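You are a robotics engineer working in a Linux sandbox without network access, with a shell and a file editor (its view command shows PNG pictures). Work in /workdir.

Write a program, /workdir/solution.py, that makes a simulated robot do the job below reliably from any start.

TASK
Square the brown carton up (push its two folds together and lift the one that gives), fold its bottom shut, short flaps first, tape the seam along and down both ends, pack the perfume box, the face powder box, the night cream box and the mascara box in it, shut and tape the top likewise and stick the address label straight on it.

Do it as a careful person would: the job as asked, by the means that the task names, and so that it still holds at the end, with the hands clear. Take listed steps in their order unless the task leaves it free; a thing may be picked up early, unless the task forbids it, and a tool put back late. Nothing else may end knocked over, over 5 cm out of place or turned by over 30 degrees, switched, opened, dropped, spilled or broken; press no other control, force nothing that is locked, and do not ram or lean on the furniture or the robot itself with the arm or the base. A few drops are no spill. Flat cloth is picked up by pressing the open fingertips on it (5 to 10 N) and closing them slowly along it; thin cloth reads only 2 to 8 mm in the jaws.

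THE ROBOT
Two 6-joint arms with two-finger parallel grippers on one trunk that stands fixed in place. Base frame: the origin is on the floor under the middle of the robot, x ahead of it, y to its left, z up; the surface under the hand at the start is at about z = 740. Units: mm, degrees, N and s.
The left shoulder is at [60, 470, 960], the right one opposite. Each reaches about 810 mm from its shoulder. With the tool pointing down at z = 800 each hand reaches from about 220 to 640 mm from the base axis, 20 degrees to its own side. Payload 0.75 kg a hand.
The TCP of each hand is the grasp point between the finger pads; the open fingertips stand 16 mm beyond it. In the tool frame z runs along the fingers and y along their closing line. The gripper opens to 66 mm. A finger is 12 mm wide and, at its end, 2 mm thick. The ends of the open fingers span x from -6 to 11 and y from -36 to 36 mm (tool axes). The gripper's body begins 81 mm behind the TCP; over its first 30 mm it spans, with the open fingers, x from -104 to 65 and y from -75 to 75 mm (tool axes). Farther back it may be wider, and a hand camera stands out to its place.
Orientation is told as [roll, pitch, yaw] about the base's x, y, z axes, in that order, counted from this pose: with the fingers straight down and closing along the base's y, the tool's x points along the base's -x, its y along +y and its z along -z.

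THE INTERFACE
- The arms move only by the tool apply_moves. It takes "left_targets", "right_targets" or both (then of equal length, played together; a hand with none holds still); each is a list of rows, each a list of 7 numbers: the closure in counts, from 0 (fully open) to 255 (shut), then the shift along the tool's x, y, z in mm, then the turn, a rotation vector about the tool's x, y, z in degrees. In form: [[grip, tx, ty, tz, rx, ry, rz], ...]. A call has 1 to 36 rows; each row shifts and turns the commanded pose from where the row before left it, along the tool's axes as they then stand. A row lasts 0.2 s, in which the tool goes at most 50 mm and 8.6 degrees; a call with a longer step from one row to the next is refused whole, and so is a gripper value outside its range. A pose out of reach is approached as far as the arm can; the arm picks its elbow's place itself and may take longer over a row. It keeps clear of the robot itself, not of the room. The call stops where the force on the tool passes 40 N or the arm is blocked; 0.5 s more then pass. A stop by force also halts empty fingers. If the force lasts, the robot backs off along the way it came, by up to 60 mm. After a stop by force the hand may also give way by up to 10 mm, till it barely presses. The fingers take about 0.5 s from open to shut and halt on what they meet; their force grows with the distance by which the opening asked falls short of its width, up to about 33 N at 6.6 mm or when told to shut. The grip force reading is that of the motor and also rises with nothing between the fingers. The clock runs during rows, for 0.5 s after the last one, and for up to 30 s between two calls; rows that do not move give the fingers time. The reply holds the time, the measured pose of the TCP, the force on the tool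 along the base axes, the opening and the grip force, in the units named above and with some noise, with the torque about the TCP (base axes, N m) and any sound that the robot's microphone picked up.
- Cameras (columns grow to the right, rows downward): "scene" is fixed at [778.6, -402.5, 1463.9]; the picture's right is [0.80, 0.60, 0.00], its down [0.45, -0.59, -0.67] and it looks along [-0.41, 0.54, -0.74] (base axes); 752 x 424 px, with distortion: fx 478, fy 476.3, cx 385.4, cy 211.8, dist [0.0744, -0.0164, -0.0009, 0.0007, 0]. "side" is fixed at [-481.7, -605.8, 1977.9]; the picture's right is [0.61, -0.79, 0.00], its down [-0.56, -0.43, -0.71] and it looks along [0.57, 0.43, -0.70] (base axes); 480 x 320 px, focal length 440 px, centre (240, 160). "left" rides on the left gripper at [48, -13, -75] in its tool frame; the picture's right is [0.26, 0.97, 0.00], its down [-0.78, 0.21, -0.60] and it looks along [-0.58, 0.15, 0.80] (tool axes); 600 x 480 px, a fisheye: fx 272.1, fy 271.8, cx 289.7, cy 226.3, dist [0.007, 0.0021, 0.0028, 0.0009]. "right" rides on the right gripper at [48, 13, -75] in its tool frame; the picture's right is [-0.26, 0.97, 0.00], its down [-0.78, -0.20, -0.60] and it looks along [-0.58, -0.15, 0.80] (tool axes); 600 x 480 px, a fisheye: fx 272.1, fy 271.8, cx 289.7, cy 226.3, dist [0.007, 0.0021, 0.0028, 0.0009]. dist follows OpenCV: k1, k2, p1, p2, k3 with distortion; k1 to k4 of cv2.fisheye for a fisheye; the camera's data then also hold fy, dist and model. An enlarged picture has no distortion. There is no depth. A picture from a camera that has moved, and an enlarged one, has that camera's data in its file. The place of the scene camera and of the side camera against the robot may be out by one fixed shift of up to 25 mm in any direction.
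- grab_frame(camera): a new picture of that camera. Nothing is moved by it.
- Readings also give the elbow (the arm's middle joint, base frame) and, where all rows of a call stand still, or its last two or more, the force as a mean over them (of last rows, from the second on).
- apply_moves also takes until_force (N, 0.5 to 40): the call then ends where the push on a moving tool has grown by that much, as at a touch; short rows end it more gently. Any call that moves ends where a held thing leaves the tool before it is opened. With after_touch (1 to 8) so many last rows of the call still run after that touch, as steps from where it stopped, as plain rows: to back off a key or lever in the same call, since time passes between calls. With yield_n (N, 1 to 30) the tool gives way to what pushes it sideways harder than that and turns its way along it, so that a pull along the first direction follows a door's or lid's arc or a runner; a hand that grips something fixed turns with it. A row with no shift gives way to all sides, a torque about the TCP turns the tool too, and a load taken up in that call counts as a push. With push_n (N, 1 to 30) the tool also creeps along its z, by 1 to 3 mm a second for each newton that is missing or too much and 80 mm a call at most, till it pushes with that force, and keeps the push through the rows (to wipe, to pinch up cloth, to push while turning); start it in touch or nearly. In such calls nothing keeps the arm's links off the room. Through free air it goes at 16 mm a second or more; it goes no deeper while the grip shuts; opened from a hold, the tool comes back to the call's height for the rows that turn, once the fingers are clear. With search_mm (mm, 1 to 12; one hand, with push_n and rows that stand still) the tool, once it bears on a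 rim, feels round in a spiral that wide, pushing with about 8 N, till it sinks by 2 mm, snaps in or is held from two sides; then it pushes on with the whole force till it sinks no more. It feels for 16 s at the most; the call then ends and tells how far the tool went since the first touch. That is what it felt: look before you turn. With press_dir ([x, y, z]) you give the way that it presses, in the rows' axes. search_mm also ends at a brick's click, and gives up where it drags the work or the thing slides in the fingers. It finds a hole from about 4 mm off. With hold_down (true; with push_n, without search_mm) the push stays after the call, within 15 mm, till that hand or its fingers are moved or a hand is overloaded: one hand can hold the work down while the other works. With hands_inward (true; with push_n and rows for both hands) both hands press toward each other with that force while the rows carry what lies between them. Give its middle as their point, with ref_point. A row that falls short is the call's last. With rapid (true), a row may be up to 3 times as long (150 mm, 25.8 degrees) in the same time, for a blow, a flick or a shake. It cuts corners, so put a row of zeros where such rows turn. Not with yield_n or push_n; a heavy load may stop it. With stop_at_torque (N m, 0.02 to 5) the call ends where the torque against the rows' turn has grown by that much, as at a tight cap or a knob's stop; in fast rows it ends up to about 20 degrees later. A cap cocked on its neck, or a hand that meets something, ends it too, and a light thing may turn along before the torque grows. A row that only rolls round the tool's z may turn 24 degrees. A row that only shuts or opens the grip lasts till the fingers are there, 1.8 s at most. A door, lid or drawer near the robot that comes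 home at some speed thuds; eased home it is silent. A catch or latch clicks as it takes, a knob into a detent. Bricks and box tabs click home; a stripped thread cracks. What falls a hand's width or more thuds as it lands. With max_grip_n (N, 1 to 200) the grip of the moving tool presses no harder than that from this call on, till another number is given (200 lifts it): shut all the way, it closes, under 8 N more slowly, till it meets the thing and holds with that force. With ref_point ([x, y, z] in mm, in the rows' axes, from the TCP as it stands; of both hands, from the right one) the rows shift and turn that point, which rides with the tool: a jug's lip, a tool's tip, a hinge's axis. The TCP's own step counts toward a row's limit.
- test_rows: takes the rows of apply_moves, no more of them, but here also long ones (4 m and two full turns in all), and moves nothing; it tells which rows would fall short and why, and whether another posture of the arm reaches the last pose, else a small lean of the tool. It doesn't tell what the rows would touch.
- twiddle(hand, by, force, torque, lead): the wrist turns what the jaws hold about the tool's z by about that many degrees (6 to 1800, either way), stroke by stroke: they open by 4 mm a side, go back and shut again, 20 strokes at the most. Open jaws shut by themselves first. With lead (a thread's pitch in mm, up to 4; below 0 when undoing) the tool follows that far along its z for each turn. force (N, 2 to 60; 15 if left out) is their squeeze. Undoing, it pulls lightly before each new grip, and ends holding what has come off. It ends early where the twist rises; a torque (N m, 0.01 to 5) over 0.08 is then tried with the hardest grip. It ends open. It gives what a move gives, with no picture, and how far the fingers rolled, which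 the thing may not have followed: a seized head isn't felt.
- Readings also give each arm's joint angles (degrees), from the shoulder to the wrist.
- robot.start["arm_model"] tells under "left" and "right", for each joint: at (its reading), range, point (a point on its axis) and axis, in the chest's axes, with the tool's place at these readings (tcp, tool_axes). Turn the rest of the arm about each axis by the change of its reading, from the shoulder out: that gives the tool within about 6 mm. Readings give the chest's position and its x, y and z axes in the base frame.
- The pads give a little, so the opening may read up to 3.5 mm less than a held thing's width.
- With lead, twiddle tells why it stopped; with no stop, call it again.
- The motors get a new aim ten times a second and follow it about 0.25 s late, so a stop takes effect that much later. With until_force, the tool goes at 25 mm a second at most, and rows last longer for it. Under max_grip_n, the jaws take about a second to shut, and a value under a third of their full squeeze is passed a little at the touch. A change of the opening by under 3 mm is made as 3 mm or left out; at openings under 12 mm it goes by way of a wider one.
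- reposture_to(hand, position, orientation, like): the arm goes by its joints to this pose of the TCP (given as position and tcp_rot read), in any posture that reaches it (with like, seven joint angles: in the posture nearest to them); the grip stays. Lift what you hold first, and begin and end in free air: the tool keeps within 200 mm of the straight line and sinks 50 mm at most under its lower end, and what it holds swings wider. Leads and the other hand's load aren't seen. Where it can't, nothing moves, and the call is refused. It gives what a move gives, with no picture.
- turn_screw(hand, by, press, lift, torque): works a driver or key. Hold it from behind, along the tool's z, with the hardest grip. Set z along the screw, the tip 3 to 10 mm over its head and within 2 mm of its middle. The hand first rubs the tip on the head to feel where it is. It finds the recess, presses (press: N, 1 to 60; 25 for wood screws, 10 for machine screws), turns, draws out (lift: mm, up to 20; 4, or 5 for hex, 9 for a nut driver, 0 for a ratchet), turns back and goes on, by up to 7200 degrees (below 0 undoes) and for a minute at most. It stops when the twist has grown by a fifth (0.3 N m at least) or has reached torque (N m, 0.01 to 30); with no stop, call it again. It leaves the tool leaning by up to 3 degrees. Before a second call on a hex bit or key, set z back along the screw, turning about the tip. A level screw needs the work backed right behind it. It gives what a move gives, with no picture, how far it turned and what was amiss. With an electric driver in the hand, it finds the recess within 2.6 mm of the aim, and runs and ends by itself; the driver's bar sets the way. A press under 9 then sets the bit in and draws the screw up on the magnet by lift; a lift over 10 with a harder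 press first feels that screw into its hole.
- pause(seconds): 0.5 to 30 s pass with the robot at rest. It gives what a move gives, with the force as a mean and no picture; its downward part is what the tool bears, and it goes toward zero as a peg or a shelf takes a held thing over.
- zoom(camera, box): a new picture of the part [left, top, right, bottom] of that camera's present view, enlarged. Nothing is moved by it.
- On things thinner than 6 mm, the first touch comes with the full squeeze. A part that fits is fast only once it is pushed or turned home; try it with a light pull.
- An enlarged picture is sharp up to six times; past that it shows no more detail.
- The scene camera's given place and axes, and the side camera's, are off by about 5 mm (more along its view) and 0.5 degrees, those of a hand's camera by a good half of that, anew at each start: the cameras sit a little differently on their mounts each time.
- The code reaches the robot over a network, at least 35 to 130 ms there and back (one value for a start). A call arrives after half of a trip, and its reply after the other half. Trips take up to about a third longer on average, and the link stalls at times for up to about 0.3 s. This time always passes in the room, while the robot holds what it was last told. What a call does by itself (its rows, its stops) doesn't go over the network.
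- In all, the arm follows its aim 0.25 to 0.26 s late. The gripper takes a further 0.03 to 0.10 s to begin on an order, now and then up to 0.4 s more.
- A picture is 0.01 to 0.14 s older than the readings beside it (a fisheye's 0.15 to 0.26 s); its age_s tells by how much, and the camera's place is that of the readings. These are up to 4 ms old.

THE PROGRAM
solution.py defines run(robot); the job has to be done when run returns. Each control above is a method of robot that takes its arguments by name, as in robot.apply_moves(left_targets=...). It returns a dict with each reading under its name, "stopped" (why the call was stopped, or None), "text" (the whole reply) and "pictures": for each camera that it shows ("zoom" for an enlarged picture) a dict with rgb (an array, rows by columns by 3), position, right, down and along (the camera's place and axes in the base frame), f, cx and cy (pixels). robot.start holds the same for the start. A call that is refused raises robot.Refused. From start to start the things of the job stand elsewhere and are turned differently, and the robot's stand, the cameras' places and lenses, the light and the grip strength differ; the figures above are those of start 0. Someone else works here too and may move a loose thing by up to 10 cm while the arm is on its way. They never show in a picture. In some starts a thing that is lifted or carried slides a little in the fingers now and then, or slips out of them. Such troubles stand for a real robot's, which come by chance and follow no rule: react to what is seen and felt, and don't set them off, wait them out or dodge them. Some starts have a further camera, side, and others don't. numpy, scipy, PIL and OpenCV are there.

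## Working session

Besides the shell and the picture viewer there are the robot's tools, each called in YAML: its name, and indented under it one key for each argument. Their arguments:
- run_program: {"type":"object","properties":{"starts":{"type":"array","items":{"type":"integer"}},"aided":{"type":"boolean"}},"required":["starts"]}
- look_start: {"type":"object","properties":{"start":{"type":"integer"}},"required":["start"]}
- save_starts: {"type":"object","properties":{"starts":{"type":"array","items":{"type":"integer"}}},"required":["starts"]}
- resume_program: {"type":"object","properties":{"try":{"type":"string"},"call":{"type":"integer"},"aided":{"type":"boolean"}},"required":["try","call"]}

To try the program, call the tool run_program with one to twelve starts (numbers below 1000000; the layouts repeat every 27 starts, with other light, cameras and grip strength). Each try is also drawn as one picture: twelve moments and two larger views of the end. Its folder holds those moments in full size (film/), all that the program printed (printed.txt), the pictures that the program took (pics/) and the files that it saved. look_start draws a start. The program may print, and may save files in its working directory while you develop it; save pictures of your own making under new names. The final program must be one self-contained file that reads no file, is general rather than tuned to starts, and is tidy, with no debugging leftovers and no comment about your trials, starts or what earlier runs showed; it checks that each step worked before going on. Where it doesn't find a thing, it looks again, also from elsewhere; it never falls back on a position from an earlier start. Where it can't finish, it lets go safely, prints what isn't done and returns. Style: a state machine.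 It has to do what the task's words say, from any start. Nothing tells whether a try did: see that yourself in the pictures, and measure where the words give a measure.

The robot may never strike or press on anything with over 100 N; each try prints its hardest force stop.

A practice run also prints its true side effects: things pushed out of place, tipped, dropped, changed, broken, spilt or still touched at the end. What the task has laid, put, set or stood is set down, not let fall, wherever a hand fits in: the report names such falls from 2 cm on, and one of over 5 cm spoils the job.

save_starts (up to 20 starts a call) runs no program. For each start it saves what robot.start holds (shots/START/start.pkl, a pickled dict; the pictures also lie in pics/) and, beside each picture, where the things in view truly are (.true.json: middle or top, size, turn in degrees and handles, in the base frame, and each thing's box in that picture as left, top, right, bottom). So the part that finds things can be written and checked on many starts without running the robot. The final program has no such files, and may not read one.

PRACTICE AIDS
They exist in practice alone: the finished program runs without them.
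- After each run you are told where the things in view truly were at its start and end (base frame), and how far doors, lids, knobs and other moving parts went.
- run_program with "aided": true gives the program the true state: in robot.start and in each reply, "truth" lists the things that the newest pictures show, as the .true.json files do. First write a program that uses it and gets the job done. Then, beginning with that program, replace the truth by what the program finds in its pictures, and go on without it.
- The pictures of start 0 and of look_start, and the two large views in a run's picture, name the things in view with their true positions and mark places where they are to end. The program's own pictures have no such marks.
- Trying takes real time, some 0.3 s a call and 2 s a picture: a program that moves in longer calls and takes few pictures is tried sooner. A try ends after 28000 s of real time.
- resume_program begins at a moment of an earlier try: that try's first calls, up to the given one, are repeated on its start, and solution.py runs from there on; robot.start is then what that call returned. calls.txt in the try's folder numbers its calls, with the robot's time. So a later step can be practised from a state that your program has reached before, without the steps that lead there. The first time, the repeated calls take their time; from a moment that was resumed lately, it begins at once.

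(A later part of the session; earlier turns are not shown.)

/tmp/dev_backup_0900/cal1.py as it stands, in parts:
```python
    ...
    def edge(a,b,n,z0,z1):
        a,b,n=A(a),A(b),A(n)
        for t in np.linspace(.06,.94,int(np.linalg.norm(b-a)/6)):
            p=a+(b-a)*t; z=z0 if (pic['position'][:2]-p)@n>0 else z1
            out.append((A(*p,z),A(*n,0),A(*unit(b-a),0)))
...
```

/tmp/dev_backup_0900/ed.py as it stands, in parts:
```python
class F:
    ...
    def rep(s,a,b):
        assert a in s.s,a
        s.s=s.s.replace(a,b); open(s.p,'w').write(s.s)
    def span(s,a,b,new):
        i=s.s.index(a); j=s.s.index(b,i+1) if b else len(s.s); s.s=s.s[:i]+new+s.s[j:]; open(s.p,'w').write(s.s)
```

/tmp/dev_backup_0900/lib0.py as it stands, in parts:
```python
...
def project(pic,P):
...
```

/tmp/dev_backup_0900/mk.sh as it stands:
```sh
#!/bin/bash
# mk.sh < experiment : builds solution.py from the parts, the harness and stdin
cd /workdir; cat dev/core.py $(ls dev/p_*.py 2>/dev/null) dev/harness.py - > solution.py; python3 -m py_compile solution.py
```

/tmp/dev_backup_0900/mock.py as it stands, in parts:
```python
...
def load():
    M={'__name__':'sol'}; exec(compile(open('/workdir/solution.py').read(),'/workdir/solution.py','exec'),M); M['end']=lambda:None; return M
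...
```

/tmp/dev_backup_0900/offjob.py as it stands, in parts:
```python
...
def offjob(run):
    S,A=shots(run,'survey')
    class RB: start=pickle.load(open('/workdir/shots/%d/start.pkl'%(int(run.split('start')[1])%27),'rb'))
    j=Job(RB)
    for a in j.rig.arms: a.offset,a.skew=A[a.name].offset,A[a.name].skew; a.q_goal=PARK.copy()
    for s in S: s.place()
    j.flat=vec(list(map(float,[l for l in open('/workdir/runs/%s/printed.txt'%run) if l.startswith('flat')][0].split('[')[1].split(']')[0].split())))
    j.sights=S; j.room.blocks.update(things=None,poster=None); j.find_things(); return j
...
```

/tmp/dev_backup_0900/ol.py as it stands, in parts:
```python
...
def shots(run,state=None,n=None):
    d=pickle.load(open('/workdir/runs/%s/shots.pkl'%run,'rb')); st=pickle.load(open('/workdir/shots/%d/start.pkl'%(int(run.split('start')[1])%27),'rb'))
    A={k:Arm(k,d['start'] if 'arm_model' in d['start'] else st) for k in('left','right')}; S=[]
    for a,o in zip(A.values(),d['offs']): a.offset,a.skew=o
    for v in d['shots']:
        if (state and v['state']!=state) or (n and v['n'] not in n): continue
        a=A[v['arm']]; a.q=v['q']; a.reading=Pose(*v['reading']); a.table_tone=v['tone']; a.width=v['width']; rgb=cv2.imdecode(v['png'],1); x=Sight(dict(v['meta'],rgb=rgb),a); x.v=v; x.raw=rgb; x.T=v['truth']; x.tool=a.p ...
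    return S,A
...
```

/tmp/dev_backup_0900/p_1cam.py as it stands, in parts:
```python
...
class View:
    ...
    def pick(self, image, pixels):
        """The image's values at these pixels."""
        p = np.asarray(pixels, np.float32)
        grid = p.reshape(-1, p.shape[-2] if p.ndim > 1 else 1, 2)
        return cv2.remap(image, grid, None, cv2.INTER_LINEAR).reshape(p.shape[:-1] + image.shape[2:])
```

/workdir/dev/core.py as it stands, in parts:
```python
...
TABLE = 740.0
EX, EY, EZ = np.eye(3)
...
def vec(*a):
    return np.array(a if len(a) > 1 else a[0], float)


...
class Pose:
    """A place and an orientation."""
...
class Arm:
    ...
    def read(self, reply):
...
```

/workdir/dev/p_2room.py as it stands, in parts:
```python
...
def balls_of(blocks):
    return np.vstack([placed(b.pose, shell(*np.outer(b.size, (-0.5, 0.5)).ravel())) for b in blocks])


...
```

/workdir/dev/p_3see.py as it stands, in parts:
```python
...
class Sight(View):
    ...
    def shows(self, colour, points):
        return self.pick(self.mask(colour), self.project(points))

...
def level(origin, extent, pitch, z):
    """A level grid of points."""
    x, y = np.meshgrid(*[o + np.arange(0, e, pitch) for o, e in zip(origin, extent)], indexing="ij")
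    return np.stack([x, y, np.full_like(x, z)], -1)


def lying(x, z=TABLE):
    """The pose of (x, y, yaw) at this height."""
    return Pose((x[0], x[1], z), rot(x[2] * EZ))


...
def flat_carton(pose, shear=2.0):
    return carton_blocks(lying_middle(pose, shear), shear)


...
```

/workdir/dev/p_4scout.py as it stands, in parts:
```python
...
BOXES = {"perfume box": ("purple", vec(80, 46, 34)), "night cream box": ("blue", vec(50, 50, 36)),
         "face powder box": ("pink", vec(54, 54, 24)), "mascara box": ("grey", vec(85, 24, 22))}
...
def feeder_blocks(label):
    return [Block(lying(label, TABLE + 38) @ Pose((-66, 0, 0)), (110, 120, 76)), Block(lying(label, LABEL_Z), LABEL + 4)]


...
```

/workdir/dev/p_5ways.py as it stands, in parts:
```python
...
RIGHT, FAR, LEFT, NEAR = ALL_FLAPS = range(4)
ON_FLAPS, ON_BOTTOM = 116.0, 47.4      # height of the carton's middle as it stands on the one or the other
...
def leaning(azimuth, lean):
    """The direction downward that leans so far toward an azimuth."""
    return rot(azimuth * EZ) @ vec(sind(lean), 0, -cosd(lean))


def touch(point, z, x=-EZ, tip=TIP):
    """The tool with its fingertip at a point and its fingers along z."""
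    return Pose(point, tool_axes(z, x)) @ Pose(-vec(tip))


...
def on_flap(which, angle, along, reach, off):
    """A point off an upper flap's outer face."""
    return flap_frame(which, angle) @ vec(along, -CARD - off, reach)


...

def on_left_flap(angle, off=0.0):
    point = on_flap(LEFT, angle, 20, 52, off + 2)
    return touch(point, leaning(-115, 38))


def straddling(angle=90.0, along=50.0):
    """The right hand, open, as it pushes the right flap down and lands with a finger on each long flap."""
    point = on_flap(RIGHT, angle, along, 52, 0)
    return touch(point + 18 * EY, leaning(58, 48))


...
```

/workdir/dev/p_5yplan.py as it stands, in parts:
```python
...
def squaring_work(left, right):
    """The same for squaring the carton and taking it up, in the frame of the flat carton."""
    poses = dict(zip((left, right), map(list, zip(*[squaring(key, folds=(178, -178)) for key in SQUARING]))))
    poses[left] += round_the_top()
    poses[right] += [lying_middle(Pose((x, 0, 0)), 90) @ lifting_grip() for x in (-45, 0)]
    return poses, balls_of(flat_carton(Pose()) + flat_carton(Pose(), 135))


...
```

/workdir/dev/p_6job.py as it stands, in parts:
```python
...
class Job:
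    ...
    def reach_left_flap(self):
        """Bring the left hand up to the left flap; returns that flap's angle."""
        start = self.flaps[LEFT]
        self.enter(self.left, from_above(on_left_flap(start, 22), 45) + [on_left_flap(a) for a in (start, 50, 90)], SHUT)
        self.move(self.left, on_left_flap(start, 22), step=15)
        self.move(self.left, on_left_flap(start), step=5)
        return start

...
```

```bash
cd /workdir; cat runs/116_start77/printed.txt | cut -c1-330 | grep -v "^---"; grep -v "enter\|^---" runs/117_start77/printed.txt | cut -c1-330
```

```text
restored (np.float64(0.35542007564070577), '/workdir/runs/115_start77/snap_355.key', 355, 711.1)
== fold_long_flaps (call 355, 711 s)
   enter left 0 [ 29.  -6. 114.  39.  59. -79.] [ 37.  13. 108.  46.  44. -85.] 170
 6:5.0(-4,0) 14:4.4(-2,0) 22:4.2(-2,0) 30:4.0(-2,0) 30:3.7(-3,0)  R left moved [-4. -5.  2.] [-1.  0. -2.] bb=62 fb=32 lb=87 lw=88 rb=89 l [ 4. -3. -1.] F[-2.  8.  2.] w0.0 r [ 1. -2.  3.] F[ 2. -2.  1.] w2.6
 38:3.4(-1,3) 46:3.6(-2,3) 55:3.6(-1,2) 63:3.7(-1,2) 71:3.7(0,1) 80:3.8(0,1) 80:3.8(0,1)  R left moved [-4. -6.  0.] [ 0.  0. -1.] bb=38 fb=90 lb=90 lw=90 rb=90 l [ 2. -1. -2.] F[ 2.  0. 13.] w0.0 r [ 2. -3. -0.] F[1. 2. 2.] w2.6
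  R R out moved [-6. -3.  0.] [ 0.  0. -1.] bb=35 fb=90 lb=90 lw=90 rb=90 l [ 2. -1. -2.] F[ 2. -0. 14.] w0.0 r [-2.  4. -7.] F[ 3.  6. -2.] w18.2
== shut_lid (call 380, 747 s)
   enter right 0 [ 46.  38.  60.  37.  46. -53.] [ 51.  50.  51.  35.  41. -50.] 162
  R held moved [-6. -2.  0.] [ 0. -0. -1.] bb=90 fb=90 lb=90 lw=90 rb=90 l [ 2. -4.  2.] F[-0. -1. -3.] w0.0 r [-1.  2.  3.] F[ 2.  1. 20.] w65.9
   carton [389.6  96.9  22.9  89.5  90.9  90.2  91.9  90. ] 0.97 [0.4 0.3 0.3 0.3 3.  3.  1.7 3. ]
  true-seen [-2.1  1.2  0.1] [-0.2 -0.1 -0.5] bb=90 bt=0 bw=90 fb=90 lb=90 lt=-1 lw=90 rb=90 rw=90
== end at take_gun (call 400, 791 s) 7 to do
restored (np.float64(1.0002948124231685), '/workdir/runs/115_start77/snap_566.key', 566, 1055.6)
== set_upright (call 566, 1056 s)
   carton [395.9  29.9   0.4  91.2   1.5   0.    3.7   5.7] 0.83 [ 0.5  0.3  0.4  0.6  0.8 12.   0.7  1.8]
  true-seen [-844.   -26.9  396.1] [-0.3 90.  -0.3] 
   flap 2.2
   flap 2.2
  R upright moved [-2. -1.  1.] [-1. -0. -2.] bt=0 ft=2 lt=0 rt=1 l [0. 1. 2.] F[ 3. -5.  9.] w2.2
 -7:-5.0(-3,0) -15:-5.6(-1,1) -24:-5.7(2,1) -32:-5.1(1,2) -41:-4.8(0,2) -49:-4.7(-5,2) -58:-5.5(-5,2) -66:-6.2(8,2) -75:-4.8(6,2) -75:-3.6(7,2)  R right out moved [-1. -2. -0.] [-0. -0. -1.] bt=-89 ft=0 lt=0 rt=1 l [0. 1. 2.] F[ 1. -4.  8.] w2.6 r [-4.  1. -8.] F[-1.  1.  6.] w0.0
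  R left out moved [-1. -2. -0.] [-0. -0. -1.] bt=-90 ft=-86 lt=0 rt=1 l [2. 3. 0.] F[-5.  4.  7.] w2.2 r [-4.  0. -9.] F[-2. -1.  4.] w0.0
== pack (call 619, 1165 s)
   carton [388.9 105.4  20.7  91.  -50.4   1.3 -38.8  -0.3] 0.9 [0.3 0.4 0.2 0.3 0.8 0.5 0.6 0.9]
  true-seen [-1.6 -1.8  1.4] [-1.4  1.   0.4] ft=-39 rt=1
   box perfume box [3.  1.6 0.3] 0.95
  P perfume box colour 0.82 fit [-1.   0.9 -0.1] 0.96 ('true', array([-2.1,  0.4, -1. ]), 0)
== pack (call 662, 1241 s)
   box face powder box [ 5.4 -1.7  0.6] 0.96
  P face powder box colour 1.00 fit [ 0.   5.6 -0.6] 0.72 ('true', array([-1.5,  4.5, -6. ]), 0)
== pack (call 687, 1281 s)
   box night cream box [-0.7  0.1  0.3] 0.96
  P night cream box colour 0.72 fit [-5.1  2.9 -1.5] 0.91 ('true', array([-5. ,  3.7, -1. ]), 0)
== pack (call 711, 1318 s)
   box mascara box [ 0.1  1.  -1.2] 0.82
  P mascara box colour 0.94 fit [ 5.8 -6.   0.5] 0.9 ('true', array([ 1.5,  1.2, -1. ]), 0)
== pack (call 734, 1356 s)
== crease_flaps (call 735, 1357 s)
   carton [388.7 105.3  20.7  91.1 -50.3   0.8 -38.8  -0.2] 0.91 [0.3 0.4 0.2 0.3 0.8 0.5 0.7 0.8]
  true-seen [-400.9   38.6 -787.4] [  0.    0.  -20.7] ft=-39
   flap 2.2
  R creased moved [-1. -2. -0.] [ 0.  0. -0.] bt=-51 ft=-39 lt=14 lw=89 rt=0 l [-0.  3. -3.] F[ 2. -5. -0.] w2.6
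   flap 2.6
  R creased moved [-5. -6. -0.] [-0. -0. -0.] bt=-51 ft=-39 lt=11 rt=13 l [-3. -1. -4.] F[-3.  4.  2.] w2.2
== fold_short_flaps (call 770, 1416 s)
   carton [383.8  99.7  20.7  91.  -50.4  12.  -38.8  11.7] 0.93 [0.3 0.4 0.2 0.3 0.9 0.4 0.7 0.9]
  true-seen [-394.2   42.6 -787.4] [  0.    0.  -20.7] ft=-39
  R short moved [-2. -0. -0.] [0. 0. 0.] ft=-39 lt=89 lw=89 rt=89 l [3. 1. 0.] F[ 0.  1. -1.] w65.9 r [ 1. -0.  1.] F[ 3.  4. -0.] w0.0
== hold_short_flaps (call 798, 1472 s)
   edges [ nan 14.2]
   edges [-24.8  31.8]
   edges [-26.2  29.5]
  R R off moved [-2. -0. -0.] [-0. -0.  0.] ft=-39 lt=96 lw=89 rt=96 l [ 0.  3. -8.] F[ 1. -1.  4.] w65.9 r [-0. -0. -2.] F[ 4.  5. -2.] w0.0
   edges [-30.2  30.8]
   carton [383.6 100.8  20.8  91.  -51.2  90.4 -40.3  90. ] 0.98 [0.5 0.8 0.4 0.6 1.3 3.  2.9 3. ]
  true-seen [-1.9 -1.6 -0. ] [-0.2 -0.   0.9] bb=90 bw=91 fb=90 ft=-39 lb=90 lt=96 lw=89 rb=90 rt=96 rw=89
== trap_short_flaps (call 823, 1511 s)
   flap 2.6
  R right 65 moved [-3.  2.  2.] [-2.  0. -1.] bt=60 ft=-39 lt=98 lw=89 rt=98 l [-0.  4. -8.] F[-0.  2.  4.] w65.9 r [ 2. -0.  3.] F[-3. -6.  2.] w2.6
   flap 2.6
== fold_long_flaps (call 833, 1534 s)
 -31:2.0(-9,13) -22:2.6(-10,14) -13:3.1(-9,15) -5:3.9(-7,15) 3:5.2(-8,10) 12:5.5(-8,-4) 21:3.5(-2,-4) 30:2.5(-1,-3) 30:1.8(-2,-3)  R left moved [-4.  4.  2.] [-2.  0. -1.] bt=62 ft=38 lt=87 lw=89 rt=88 l [ 0. -3.  2.] F[-4.  5.  2.] w0.0 r [-0.  3.  2.] F[-2. -5.  0.] w2.6
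 38:1.0(0,1) 46:0.7(0,3) 55:0.9(1,3) 63:1.2(1,3) 71:1.5(0,4) 80:1.7(1,4) 80:1.9(0,4)  R left moved [-4.  0.  0.] [ 0.  0. -1.] bt=37 ft=89 lt=90 lw=89 rt=90 l [ 0. -3. -1.] F[-3.  3.  6.] w0.0 r [ 0. -1. -4.] F[ 2.  0. -2.] w2.6
  R R out moved [-4.  1.  0.] [-0.  0. -1.] bt=25 ft=89 lt=90 lw=89 rt=90 l [-0. -3. -1.] F[-2.  2.  5.] w0.0 r [-1. -1. -4.] F[ 2.  5. -3.] w18.2
== shut_lid (call 862, 1575 s)
  R held moved [-4.  1. -0.] [ 0.  0. -1.] bt=90 ft=90 lt=90 rt=90 l [-2.  1. -2.] F[ 3. -4. -2.] w0.0 r [ 3. -1.  3.] F[-4. -3. 17.] w65.9
   carton [381.3 100.6  19.6  91.1  91.8  90.2  90.7  90. ] 0.99 [0.3 0.3 0.2 0.4 2.4 3.  2.1 3. ]
  true-seen [-1.3 -0.9 -0.3] [-0.3 -0.2  0.4] bb=90 bt=90 bw=91 ft=90 lt=90 lw=89 rb=90 rt=90 rw=89
== end at take_gun (call 890, 1634 s) 2 to do
```

```bash
cd /workdir; sed -n '1,/^== crease/p' runs/115_start77/printed.txt | grep -v "true-seen\|stroke\|  T " | cut -c1-150; python3 - <<'E'
import pickle
S=pickle.load(open('/workdir/runs/115_start77/shots.pkl','rb'))['shots']
last=None
for s in S:
    t=s['truth'].get('address label')
    if t and s['n']<360: print(s['n'],s['state'],t['centre'],t['yaw'],end=' | ') if s['n']>80 else 0
E
```

```text
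== survey (call 0, 0 s)
flat [394.   73.9  -3.1] 0.8296296296296296
== find_things (call 86, 158 s)
tape gun [467.7 496.4   6.2] 0.74
label [ 537.7 -130.7  167.8] 0.73
perfume box [293.2 292.4  94.9] 0.95
night cream box [383.9 387.9  41.6] 0.91
face powder box [ 470.  -150.2    3. ] 0.82
mascara box [660.8 106.2 139. ] 0.83
   best [385. 105.  22.] [70. 18. 17. 16. 19.] deck
   best [450.  45. -10.] [95. 60.  9. 15.] deck
   best [400.  30.   0.] [ 30. 102.  11.] clutter
== clear (call 87, 172 s)
   enter left 0 [ 38.   2. 129.  -0.  49. -47.] [ 38.  17. 133.  -0.  30. -47.] 40
   box perfume box [-1.6 -1.  -0.8] 0.85
   best [325.  465.   -1.1] [ 20. 215.  40.  20.  19.  18.] night cream box
   enter left 0 [  1.   5. 137.  -0.  38.  -0.] [  1.  14. 138.  -0.  28.  -0.] 28
== clear (call 105, 203 s)
   enter left 6 [ 27.  41.  79.  18.  26. -28.] [ 29.  59.  59.  16.  28. -24.] 66
   box mascara box [-0.6 -0.3 -1.1] 0.87
   best [370.  555.  -24.6] [ 61. 213.  25.  17.  21.  23.] deck
   enter left 0 [ -41.    9.  147.   79.   33. -138.] [ -41.   21.  147.   96.   33. -158.] 35
== clear (call 124, 237 s)
   enter right 0 [38. 40. 68.  0. 72. 35.] [38. 48. 72.  0. 60. 35.] 22
   box face powder box [ 2.5  0.7 -0.2] 0.96
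   enter right 0 [ 59.  38.  79.  -0.  63. -31.] [ 59.  43.  80.  -0.  57. -31.] 66
== clear (call 144, 270 s)
   enter left 0 [ 64.  56.  37.  -0.  88. -26.] [ 64.  61.  44.  -0.  75. -26.] 66
   box face powder box [-0.3 -0.2 -0.5] 0.88
   best [310.  315.    8.2] [ 14. 219.  38.  33.  14.  20.] night cream box
   enter left 0 [ 31.  10. 132.   0.  39.  39.] [ 31.  18. 132.   0.  30.  39.] 41
== clear (call 167, 307 s)
== drag (call 168, 308 s)
   carton [394.   73.8  -3.2] 0.99 [0.3 0.4 0.2]
   enter left 0 [ 45.  23. 113.  -1.  32.   3.] [41. 37. 96.  1. 35. -2.] 72
   enter right 0 [59. 39. 82. -1. 46.  3.] [53. 45. 79.  1. 43. -4.] 77
== drag (call 183, 347 s)
   carton [456.4  48.5  -8.5] 0.99 [0.3 0.4 0.2]
   enter left 0 [41. 32. 96.  0. 40. -0.] [42. 37. 96. -0. 34.  0.] 102
   enter right 0 [52. 42. 77.  0. 49. -0.] [53. 45. 80. -0. 43.  0.] 73
== drag (call 199, 389 s)
   carton [450.9  44.2 -10.2] 0.99 [0.3 0.4 0.2]
== square (call 210, 418 s)
   enter left 0 [ 21.  35.  89.  28.  55. -96.] [  13.   47.   91.   58.   57. -127.] 59
   enter right 0 [ 32.  28. 108.  56.  31.  -4.] [44. 41. 74. 47. 35. 22.] 21
   met 3 {'rests': array([ 3.2, 11.4]), 'folds': array([ 163.5, -178.5])} [ 160.8 -178.5] [ 3.5 12. ]
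   16 -3.125584541805381 [ 3.4 50.7]
   closer 9.699826280085688 [ 4.2 77.8]
   top [159.4  -4.4] [  7.  143.4]
   over [ -4.8 105.7 104.9]
== stand_up (call 229, 468 s)
   carton [451.9  29.4  -7.8  84.7  -0.4] 0.8 [0.4 0.5 0.2 0.3 1.1]
   enter right 0 [  78.   38.  101. -131.   60.   60.] [  72.   28.   98. -130.   49.   53.] 200
   flap 2.6
   enter right 0 [ 67.  24.  70. -37.  57.  58.] [ 67.  28.  81. -45.  45.  71.] 91
   flap 2.2
== crease_flaps (call 260, 536 s)
84 survey [537.0, -133.0, 815.0] -103.0 | 90 clear [537.0, -133.0, 815.0] -103.0 | 108 clear [537.0, -133.0, 815.0] -103.0 | 128 clear [537.0, -133.0, 815.0] -103.0 | 148 clear [537.0, -133.0, 815.0] -103.0 | 172 drag [537.0, -133.0, 815.0] -103.0 | 176 drag [537.0, -133.0, 815.0] -103.0 | 188 drag [537.0, -133.0, 815.0] -103.0 | 192 drag [537.0, -133.0, 815.0] -103.0 | 204 drag [537.0, -133.0, 815.0] -103.0 | 208 drag [537.0, -133.0, 815.0] -103.0 | 234 stand_up [652.0, -31.0, 740.0] 112.0 | 237 stand_up [652.0, -31.0, 740.0] 112.0 | 241 stand_up [652.0, -31.0, 740.0] 112.0 | 244 stand_up [652.0, -31.0, 740.0] 112.0 | 265 crease_flaps [652.0, -31.0, 740.0] 112.0 | 268 crease_flaps [652.0, -31.0, 740.0] 112.0 | 272 crease_flaps [652.0, -31.0, 740.0] 112.0 | 275 crease_flaps [652.0, -31.0, 740.0] 112.0 | 300 fold_short_flaps [652.0, -31.0, 740.0] 112.0 | 303 fold_short_flaps [652.0, -31.0, 740.0] 112.0 | 307 fold_short_flaps [652.0, -31.0, 740.0] 112.0 | 310 fold_short_flaps [652.0, -31.0, 740.0] 112.0 | 326 hold_short_flaps [652.0, -31.0, 740.0] 112.0 | 329 hold_short_flaps [652.0, -31.0, 740.0] 112.0 | 334 hold_short_flaps [652.0, -31.0, 740.0] 112.0 | 339 hold_short_flaps [652.0, -31.0, 740.0] 112.0 | 342 hold_short_flaps [652.0, -31.0, 740.0] 112.0 | 
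```

```bash
cd /workdir/dev; grep -n "def flat_carton" -B32 -A12 p_3see.py | cut -d- -f2- | cut -c1-170; python3 - <<'E'
from ed import F
f=F('p_5yplan.py')
f.rep('''    return poses, balls_of(flat_carton(Pose()) + flat_carton(Pose(), 135))''','''    rising = [block for shear in (*range(10, 50, 4), 135) for block in flat_carton(Pose(-8 * EY), shear)]
    return poses, balls_of(flat_carton(Pose()) + rising)''')
f=F('p_4scout.py')
f.rep('LABEL + 4)]','LABEL + (4, 4, 10))]')
f=F('p_5ways.py')
f.span('def on_left_flap','def straddling','''def on_left_flap(angle, off=0.0):
    """The left hand, shut, on the left flap or beside it; a flap that leans out meets the fingers with its edge."""
    point = on_flap(LEFT, angle, 20, 52, 2 - min(angle, 0) / 5)
    return touch(point + off * EY, leaning(-115, 38))


''')
f=F('p_6job.py')
f.rep('on_left_flap(start, 22)','on_left_flap(start, 30)')
E
cd ..; (echo "END='done'"; cat dev/std.txt) | dev/mk.sh; cat > /tmp/plans.py <<'E'
import sys,io,contextlib
exec(open('/workdir/dev/offjob.py').read())
for run in sys.argv[1:]:
    b=io.StringIO()
    with contextlib.redirect_stdout(b): j=offjob(run)
    print(run, int(run.split('start')[1])%27, ' '.join(' '.join(l.split()[1:]) for l in b.getvalue().splitlines() if 'best' in l),flush=True)
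E
cp /tmp/plans.py dev/plans.py; (OMP_NUM_THREADS=1 python3 dev/plans.py 115_start27 115_start31 115_start56 115_start57 115_start69 115_start77 & OMP_NUM_THREADS=1 python3 dev/plans.py 110_start28 110_start39 110_start45 111_start59 111_start79 106_start22; wait)
```

```text
    """1 at the points through which fewer than so many pictures show the ground."""
    return np.float32(sum(s.shows(ground, points) > 0.9 for s in sights) < views)


# ---------------------------------------------------------------- the carton

LENGTH, WIDTH, FLAP, CARD, SLIT = 200.0, 140.0, 70.0, 4.0, 6.0
LONG_HINGE, SHORT_HINGE = 46.0, 42.0      # from the middle of a wall to the hinges of its flaps


def carton_blocks(pose, shear=90.0, up=(0, 0, 0, 0), down=(0, 0, 0, 0)):
    """The walls and flaps of the carton; its x runs along the long walls and its z along the tube.

    The flaps' angles go round it: right (-y), far (+x), left, near."""
    slant = vec(cosd(shear), sind(shear), 0) * WIDTH / 2
    hinges = [-EX * LENGTH / 2 - slant, EX * LENGTH / 2 - slant, EX * LENGTH / 2 + slant, -EX * LENGTH / 2 + slant]
    blocks = []
    for i, (a, b) in enumerate(zip(hinges, hinges[1:] + hinges[:1])):
        along, length, half = unit(b - a), (LENGTH, WIDTH)[i % 2], (LONG_HINGE, SHORT_HINGE)[i % 2]
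        wall = pose @ Pose((a + b) / 2, np.stack([along, cross(EZ, along), EZ], 1))
        blocks.append(Block(wall @ Pose((0, -1.7, 0)), (length, CARD, 2 * half)))
        for end, angle in ((1, up[i]), (-1, down[i])):
            flap = wall @ Pose((0, 0, end * half), rot(-end * angle * EX))
            blocks.append(Block(flap @ Pose((0, -1.7, end * FLAP / 2)), (length - SLIT, CARD, FLAP)))
    return blocks


def lying_middle(pose, shear):
    """The middle of the carton that lies on a long wall, bottom flaps toward -x, upper long wall toward -y."""
    return pose @ Pose((0, WIDTH / 2 * (1 - cosd(shear)), 3.7 + WIDTH / 2 * sind(shear)), np.stack([EY, -EZ, -EX], 1))


218:def flat_carton(pose, shear=2.0):
    return carton_blocks(lying_middle(pose, shear), shear)


def flap_edges(sight, frame):
    """Where along this level frame's x the folded short flaps end, lit card against the dim gap: (near, far)."""
    points = frame @ level((-62, 8), (124.5, 26), 0.5, 0)
    yellow = np.maximum(sight.pick(sight.rgb, sight.project(points)) @ (0, 1, -1), 0).mean(1)
    step, along = (yellow[8:] - yellow[:-8]) / (yellow.max() + 3), np.arange(-60, 60.5, 0.5)
    found = [step * side * (side * along > -10) for side in (-1, 1)]
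    return vec([along[edge > 0.8 * edge.max()].mean() if edge.max() > 0.2 else np.nan for edge in found])


110_start28 1 [385. 105. 24.] [114. 29. 7. 24. 1.] gun [460. 30. -10.] [149. 55. 9. 15.] deck [400. 90. 0.] [74. 82. 16.] gun
115_start27 0 [395. 105. 24.] [80. 19. 17. 22. 16.] feeder [450. 105. -10.] [95. 13. 9. 15.] deck [400. 0. 0.] [ 30. 110. 6.] feeder
110_start39 12 [375. 105. 24.] [104. 39. 4. 25. 4.] clutter [450. 45. -5.] [139. 66. 9. 15.] deck [400. 75. 18.] [74. 18. 13.] feeder
115_start31 4 [375. 105. 24.] [102. 39. 4. 25. 3.] clutter [430. 90. -15.] [117. 7. 4. 15.] gun [400. 0. 0.] [ 72. 110. 6.] feeder
110_start45 18 [375. 105. 24.] [16. 39. 5. 25. 3.] clutter [490. 75. -5.] [91. 16. 12. 15.] deck [430. 105. 0.] [16. 57. 19.] feeder
115_start56 2 [385. 120. 24.] [62. 34. 13. 10. 8.] clutter [490. 75. -5.] [127. 16. 12. 15.] deck [400. 120. 12.] [22. 24. 36.] feeder
111_start59 5 [385. 135. 28.] [114. 60. -7. 0. -7.] clutter [450. 45. -10.] [139. 60. 9. 15.] deck [400. 105. 12.] [74. 31. 23.] gun
115_start57 3 [375. 120. 24.] [100. 44. 10. 11. 14.] clutter [430. 75. -15.] [115. 20. 9. 15.] feeder [400. 120. 12.] [70. 24. 18.] feeder
115_start69 15 [395. 105. 24.] [24. 19. 17. 22. 20.] gun [500. 30. -5.] [89. 35. 15. 15.] feeder [450. 75. 6.] [24. 33. 27.] gun
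111_start79 25 [385. 105. 24.] [110. 29. 7. 23. 3.] gun [460. 30. -10.] [145. 55. 9. 15.] deck [400. 90. 0.] [70. 82. 17.] gun
115_start77 23 [385. 105. 22.] [70. 18. 17. 16. 19.] deck [460. 90. -10.] [105. 23. 9. 15.] deck [400. 30. 0.] [ 30. 102. 11.] clutter
106_start22 22 [395. 105. 24.] [68. 19. 17. 22. 20.] clutter [450. 75. -5.] [83. 45. 9. 15.] deck [400. 135. 0.] [18. 62. 14.] feeder
```

```bash
cd /workdir; sed -n 1,182p dev/p_3see.py | cut -c1-175; sed -n 157,162p dev/harness.py
```

```text
# ---------------------------------------------------------------- seeing

ANY = (-9, 9)
COLOURS = {    # ranges of warmth, greenness and brightness, as logarithms against the table's
    "table": ((-0.1, 0.1), (-0.05, 0.05), (-0.9, 0.35)),
    "card": ((0.55, 1.6), (-0.1, 0.2), (-1.6, 9)),
    "purple": ((-0.15, 0.33), (-9, -0.25), (-2, 9)),
    "pink": ((0.25, 0.75), (-0.55, -0.08), (-0.8, 9)),
    "blue": ((-9, -0.25), (-0.25, 0.02), (-2, 9)),
    "grey": ((0.11, 0.5), (-0.1, 0.06), ANY),
    "dark": ((-0.4, 0.6), (-0.2, 0.2), (-9, -0.6)),
    "white": ((0.13, 0.45), (-0.08, 0.05), (0.1, 9)),
    "red": ((0.75, 9), (-9, -0.22), (-2, 9)),
    "reddish": ((0.42, 9), (-9, -0.09), (-3, 9)),
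    "orange": ((1.02, 9), (-0.2, 0.4), (-1.6, 9))}
CORNERS = vec([(x, y, z) for x in (-0.5, 0.5) for y in (-0.5, 0.5) for z in (-0.5, 0.5)])
EDGES = np.array([(i, i | bit) for i in range(8) for bit in (1, 2, 4) if not i & bit])


def corners(blocks):
    return np.vstack([b.pose @ (CORNERS * b.size) for b in blocks])


def hits(blocks, eye, points):
    """Which of the rays from the eye through these points meet a block."""
    met = np.zeros(len(points), bool)
    for b in blocks:
        start, way = (eye - b.pose.p) @ b.pose.R, (points - eye) @ b.pose.R + 1e-9
        t = (b.size / 2 * vec(-1, 1)[:, None, None] - start) / way
        met |= np.maximum(t.min(0).max(1), 0) < t.max(0).min(1)
    return met


class Sight(View):
    """A hand camera's picture, sorted by colour; its place follows the arm's calibration."""

    def __init__(self, picture, arm):
        super().__init__(picture)
        self.arm, self.q, self.mount = arm, arm.q, arm.reading.inv() @ self.pose
        self.rgb = cv2.GaussianBlur(self.rgb.astype(np.float32), (0, 0), 0.7)
        tone = np.log(self.rgb + 4) @ np.float32([[1, -0.5, 1 / 3], [0, 1, 1 / 3], [-1, -0.5, 1 / 3]])
        bluish = cv2.inRange(tone, (-0.5, -0.04, 4.3), (-0.13, 0.09, 5.6)) > 0
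        if bluish.mean() > 0.02:
            arm.table_tone = np.median(tone[bluish], 0)
        self.tone = tone - arm.table_tone.astype(np.float32)
        self.masks = {}
        self.hidden = np.zeros(self.rgb.shape[:2], np.uint8)
        for finger in (fingers(arm.width)[side::2, :3] for side in (0, 1)):
            outline = cv2.convexHull(np.int32(self.project(finger, self.mount)))
            cv2.polylines(cv2.fillConvexPoly(self.hidden, outline, 1), [outline], True, 1, 12)
        self.place()

    def place(self):
        mount = self.mount.turned(self.arm.skew[3:], self.mount.p).shifted(self.arm.skew[:3])
        self.pose = self.arm.fk(self.q + self.arm.offset) @ mount

    def mask(self, colour):
        """1 where the picture has this colour; "not table" is all but the table."""
        if colour.startswith("not "):
            return 1 - self.mask(colour[4:])
        if colour not in self.masks:
            self.masks[colour] = np.float32(cv2.inRange(self.tone, *zip(*COLOURS[colour])) > 0)
        return self.masks[colour]

    def shows(self, colour, points):
        return self.pick(self.mask(colour), self.project(points))

    def rim(self, blocks, pitch):
        """Points on the blocks' outline as seen from here: (corner, corner, share) and the outward directions."""
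        c = corners(blocks)
        ends = (EDGES + 8 * np.arange(len(blocks))[:, None, None]).reshape(-1, 2)
        counts = (np.linalg.norm(c[ends[:, 0]] - c[ends[:, 1]], axis=1) / pitch).astype(int)
        a, b = np.repeat(ends, counts, axis=0).T
        t = np.concatenate([(np.arange(n) + 0.5) / max(n, 1) for n in counts])[:, None]
        points = c[a] + t * (c[b] - c[a])
        side = np.cross(c[b] - c[a], points - self.pose.p)
        side /= np.linalg.norm(side, axis=1, keepdims=True) + 1e-9
        met = [hits(blocks, self.pose.p, points + d * side) for d in (-0.2, 0.2)]
        keep = met[0] != met[1]
        keep[keep] = ~hits(blocks, self.pose.p, points[keep] + (5 * np.where(met[0], 1, -1)[:, None] * side)[keep])
        return a[keep], b[keep], t[keep], (np.where(met[0], 1, -1)[:, None] * side)[keep]


class Match:
    """The edges that a picture shows near the outline of some blocks."""

    def __init__(self, sight, blocks, colour, reach, pitch=5.0, behind="table"):
        a, b, t, outward = sight.rim(blocks, pitch)
        c = corners(blocks)
        points = c[a] + t * (c[b] - c[a])
        self.sight, self.doubts = sight, 0
        self.a, self.b, self.t, self.pixels, self.normals = a[:0], b[:0], t[:0], np.zeros((0, 2)), np.zeros((0, 2))
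        if not len(a):
            return
        pixels = sight.project(points)
        per_mm = sight.project(points + outward) - pixels
        along = sight.project(points + 1e-3 * (c[b] - c[a])) - pixels
        normal = along[:, ::-1] * (1, -1) / (np.linalg.norm(along, axis=1, keepdims=True) + 1e-12)
        scale = np.sum(per_mm * normal, 1, keepdims=True)
        normal, scale = normal * np.sign(scale), np.abs(scale) + 1e-6
        steps = np.linspace(-1, 1, 41)
        line = pixels[:, None] + (np.maximum(reach * scale, 2.5) * steps)[..., None] * normal[:, None]

        def beside(image, px):
            return sight.pick(image, line + px * normal[:, None])

        inside, outside = beside(sight.mask(colour), -2.5), beside(sight.mask(behind), 3)
        step = np.linalg.norm(beside(sight.rgb, -1) - beside(sight.rgb, 1), axis=-1)
        strength = step * (inside > 0.5) * (outside > 0.5) * (1 - 0.5 * steps ** 2)
        best = strength.argmax(1)
        near = step ** 4 * (np.abs(line - line[np.arange(len(a)), best][:, None]).max(-1) < 1.6) + 1e-9
        size = sight.rgb.shape[1::-1]
        seen = np.all((line[:, [0, -1]] > 4) & (line[:, [0, -1]] < vec(size) - 4), axis=(1, 2))
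        seen &= sight.pick(sight.hidden, pixels) == 0
        found = seen & (strength.max(1) > 12)
        self.doubts = np.sum(seen & ~found & (beside(sight.mask(behind), -3)[:, 20] > 0.5))
        if not colour.startswith("not "):
            self.doubts += np.sum(seen & ~found & (beside(sight.mask(colour), 3)[:, 20] > 0.5))
        self.a, self.b, self.t = a[found], b[found], t[found]
        self.pixels = (np.sum(line * near[..., None], 1) / near.sum(1, keepdims=True))[found]
        self.normals = (normal / scale)[found]

    def misses(self, c):
        """How far, in mm, the outline of blocks with these corners lies outside the edges found."""
        return np.sum((self.sight.project(c[self.a] + self.t * (c[self.b] - c[self.a])) - self.pixels) * self.normals, 1)


def softened(misses, scale):
    """Residuals in which what lies far off counts little."""
    return np.sign(misses) * scale * np.sqrt(np.log1p((misses / scale) ** 2))


def fit(sights, shape, guess, spread, colour, reaches=(10, 6, 3), pitch=5.0, behind="table"):
    """Fit the numbers of shape(numbers), a list of blocks, to the pictures.

    Returns them, the share of the visible outline that agrees, and their standard errors."""
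    x, guess, spread = vec(guess), vec(guess), vec(spread)
    for reach in reaches:
        matches = [Match(s, shape(x), colour, reach, pitch, behind) for s in sights]

        def residuals(x):
            c = corners(shape(x))
            return np.concatenate([softened(m.misses(c), reach / 3) / 3 for m in matches] + [(x - guess) / spread])

        result = least_squares(residuals, x, x_scale=spread, diff_step=None, max_nfev=8, xtol=1e-4, ftol=1e-3)
        x = result.x
    misses = np.abs(np.concatenate([m.misses(corners(shape(x))) for m in matches]))
    share = np.sum(misses < 2.2) / (len(misses) + sum(m.doubts for m in matches) + 3)
    return x, share, np.sqrt(np.diag(np.linalg.inv(result.jac.T @ result.jac)))


def scan(score, origin, pitch, size, yaws=range(0, 180, 6), ring=10.0):
    """The best place (x, y, yaw) and its worth for a rectangle on a map that is high inside it and low round it."""
    n = int(np.hypot(*size) / 2 / pitch + ring / pitch) + 1
    grid = np.stack(np.meshgrid(*[np.arange(-n, n + 1) * pitch] * 2, indexing="ij"), -1)
    best = (-np.inf, None)
    for yaw in yaws:
        out = (np.abs(grid @ rot(yaw * EZ)[:2, :2]) - vec(size) / 2).max(-1)
        inner, band = out < 0, (out > 2) & (out < 2 + ring)
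        worth = cv2.filter2D(score, -1, np.float32(inner / inner.sum() - 0.5 * band / band.sum()), borderType=cv2.BORDER_CONSTANT)
        at = np.unravel_index(worth.argmax(), worth.shape)
        if worth[at] > best[0]:
            best = worth[at], vec(*(vec(origin[:2]) + pitch * vec(at)), yaw)
    return best[1], best[0]


def level(origin, extent, pitch, z):
    """A level grid of points."""
    x, y = np.meshgrid(*[o + np.arange(0, e, pitch) for o, e in zip(origin, extent)], indexing="ij")
    return np.stack([x, y, np.full_like(x, z)], -1)


def lying(x, z=TABLE):
    """The pose of (x, y, yaw) at this height."""
    return Pose((x[0], x[1], z), rot(x[2] * EZ))


def place_of(pose):
    """The (x, y, yaw) of a level pose."""
    return vec(*pose.p[:2], np.degrees(np.arctan2(pose.R[1, 0], pose.R[0, 0])))

def packrep(job,box):
    s=job.scout.shot(job.left); t=getattr(DEV,'last',{}).get(box.name); b,share=box.fitted([s])
    top=box.foot@level(-box.size[:2]*.4,box.size[:2]*.8,3.,box.size[2])
    print('  P',box.name,'colour %.2f'%s.shows(box.colour,top).mean(),'fit',b.place-box.place,round(share,2),t and ('true',box.pose.inv()@vec(t['centre']),t['tilt']),*heard())
```

```bash
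cd /workdir; grep -h "^  P " runs/11[05]_*/printed.txt | cut -c1-120 | sort | awk '{$1="";print}' | sed "s/('true', array//; s/ box//"| cut -c1-90; cat dev/ol.py | head -20; cat > /tmp/ins.py <<'E'
exec(open('/workdir/dev/ol.py').read())
import re
for run in ('115_start27','115_start31','115_start69','115_start77'):
    S,A=shots(run,'pack'); S2,_=shots(run,'crease_flaps')
    l=[l for l in open('/workdir/runs/%s/printed.txt'%run).read().split('== pack')[1].splitlines() if l.startswith('   carton')][0]
    c=lying(vec(list(map(float,l.split('[')[1].split(']')[0].split()))),TABLE+ON_BOTTOM)
    P=c@level((-85,-55),(170,110),4.,0)
    print(run)
    for s in S[:2]+S[5::2]+S2[-4:]:
        print('  ',[ (n[:4],int(16*(s.shows(col,P)*(s.pick(s.hidden,s.project(P))==0)).sum()/(sz[0]*sz[1])*100)) for n,(col,sz) in BOXES.items()])
E
python3 /tmp/ins.py
```

```text
 face powder colour 0.91 fit [-3.1 -2. -0.4] 0.86 ([-1.8, 1.3, -6. ]), 0)
 face powder colour 0.99 fit [ 1. -0.3 -0.5] 0.72 ([-2.6, -1.9, -6. ]), 0)
 face powder colour 1.00 fit [-3.1 -1.7 0.5] 0.85 ([ 3.5, -0. , -6. ]), 0)
 face powder colour 1.00 fit [-6.1 -3.4 -1. ] 0.76 ([-3.9, -1.9, -6. ]), 0)
 mascara colour 0.87 fit [-1.6 6.2 3.9] 0.73 ([0.4, 3.9, 0. ]), 5)
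 mascara colour 0.93 fit [12. -4. -2.7] 0.91 ([13.5, 1.6, -1. ]), 5)
 mascara colour 0.99 fit [-1.3 4.2 6.2] 0.79 ([ 0.3, -2.1, -1. ]), 0)
 mascara colour 1.00 fit [ 5. -6.5 0.1] 0.89 ([ 0.2, 0.6, -1. ]), 0)
 night cream colour 0.82 fit [-5.3 -1.2 2.6] 0.93 ([-5.6, 1.4, -1. ]), 0)
 night cream colour 0.83 fit [ 2.3 -0.5 0.5] 0.93 ([ 2.3, 0.7, -1. ]), 0)
 night cream colour 0.88 fit [-0.8 0.1 1.1] 0.95 ([ 1. , -0.8, -1. ]), 0)
 night cream colour 0.88 fit [-0.9 -0.7 0.9] 0.95 ([ 3.9, 0.9, -1. ]), 0)
 perfume colour 0.81 fit [-0.9 0.8 -0.1] 0.94 ([-2. , 0.4, -1. ]), 0)
 perfume colour 0.90 fit [ 0.9 0.1 -0.1] 0.95 ([ 1.7, -1.6, -1. ]), 0)
 perfume colour 0.93 fit [7.2 4.6 0.4] 0.95 ([ 7.6, 3.1, -1. ]), 5)
 perfume colour 1.00 fit [ 4.3 2.8 -0.5] 0.96 ([10. , 1.1, -1. ]), 5)
"""offline: exec this, then S,A=shots('073_start12')"""
import pickle,sys,glob,time,json
exec(open('/workdir/dev/core.py').read())
for f in sorted(glob.glob('/workdir/dev/p_*.py')): exec(open(f).read())
np.set_printoptions(precision=1,suppress=True,linewidth=200)
def shots(run,state=None,n=None):
    d=pickle.load(open('/workdir/runs/%s/shots.pkl'%run,'rb')); st=pickle.load(open('/workdir/shots/%d/start.pkl'%(int(run.split('start')[1])%27),'rb'))
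    A={k:Arm(k,d['start'] if 'arm_model' in d['start'] else st) for k in('left','right')}; S=[]
    for a,o in zip(A.values(),d['offs']): a.offset,a.skew=o
    for v in d['shots']:
        if (state and v['state']!=state) or (n and v['n'] not in n): continue
        a=A[v['arm']]; a.q=v['q']; a.reading=Pose(*v['reading']); a.table_tone=v['tone']; a.width=v['width']; rgb=cv2.imdecode(v['png'],1); x=Sight(dict(v['meta'],rgb=rgb),a); x.v=v; x.raw=rgb; x.T=v['truth']; x.tool=a.pose; S.append(x)
    return S,A
def alltruth(S):
    T={}
    for s in S: T.update(s.T)
    return T
def overlay(s,blocks,m=None,k=1.5):
    im=cv2.resize(s.raw[...,::-1],None,fx=k,fy=k,interpolation=cv2.INTER_CUBIC); a,b,t,_=s.rim(blocks,3); c=corners(blocks)
    for p in s.project(c[a]+t*(c[b]-c[a])): cv2.circle(im,tuple(np.int32((p+.5)*k-.5)),1,(255,255,0),-1)
115_start27
   [('perf', 0), ('nigh', 0), ('face', 0), ('masc', 0)]
   [('perf', 0), ('nigh', 0), ('face', 0), ('masc', 0)]
   [('perf', 92), ('nigh', 0), ('face', 24), ('masc', 0)]
   [('perf', 35), ('nigh', 0), ('face', 105), ('masc', 0)]
   [('perf', 43), ('nigh', 100), ('face', 21), ('masc', 3)]
   [('perf', 43), ('nigh', 102), ('face', 33), ('masc', 99)]
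   [('perf', 39), ('nigh', 104), ('face', 15), ('masc', 107)]
   [('perf', 23), ('nigh', 129), ('face', 14), ('masc', 77)]
   [('perf', 38), ('nigh', 124), ('face', 28), ('masc', 101)]
   [('perf', 10), ('nigh', 126), ('face', 24), ('masc', 48)]
115_start31
   [('perf', 0), ('nigh', 0), ('face', 0), ('masc', 0)]
   [('perf', 0), ('nigh', 0), ('face', 0), ('masc', 0)]
   [('perf', 90), ('nigh', 0), ('face', 24), ('masc', 0)]
   [('perf', 41), ('nigh', 0), ('face', 94), ('masc', 10)]
   [('perf', 40), ('nigh', 99), ('face', 23), ('masc', 8)]
   [('perf', 52), ('nigh', 106), ('face', 34), ('masc', 95)]
   [('perf', 41), ('nigh', 91), ('face', 27), ('masc', 116)]
   [('perf', 40), ('nigh', 111), ('face', 13), ('masc', 100)]
   [('perf', 54), ('nigh', 110), ('face', 24), ('masc', 100)]
   [('perf', 9), ('nigh', 92), ('face', 19), ('masc', 23)]
115_start69
   [('perf', 0), ('nigh', 0), ('face', 0), ('masc', 0)]
   [('perf', 0), ('nigh', 0), ('face', 0), ('masc', 0)]
   [('perf', 84), ('nigh', 0), ('face', 23), ('masc', 0)]
   [('perf', 27), ('nigh', 0), ('face', 107), ('masc', 0)]
   [('perf', 33), ('nigh', 97), ('face', 35), ('masc', 1)]
   [('perf', 41), ('nigh', 109), ('face', 46), ('masc', 102)]
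   [('perf', 42), ('nigh', 98), ('face', 30), ('masc', 120)]
   [('perf', 25), ('nigh', 117), ('face', 10), ('masc', 75)]
   [('perf', 54), ('nigh', 109), ('face', 43), ('masc', 94)]
   [('perf', 6), ('nigh', 113), ('face', 23), ('masc', 41)]
115_start77
   [('perf', 0), ('nigh', 0), ('face', 0), ('masc', 0)]
   [('perf', 0), ('nigh', 0), ('face', 0), ('masc', 0)]
   [('perf', 76), ('nigh', 0), ('face', 17), ('masc', 5)]
   [('perf', 28), ('nigh', 0), ('face', 98), ('masc', 6)]
   [('perf', 33), ('nigh', 86), ('face', 14), ('masc', 2)]
   [('perf', 25), ('nigh', 111), ('face', 37), ('masc', 109)]
   [('perf', 33), ('nigh', 99), ('face', 9), ('masc', 120)]
   [('perf', 34), ('nigh', 137), ('face', 1), ('masc', 106)]
   [('perf', 46), ('nigh', 115), ('face', 24), ('masc', 109)]
   [('perf', 8), ('nigh', 133), ('face', 21), ('masc', 40)]
```

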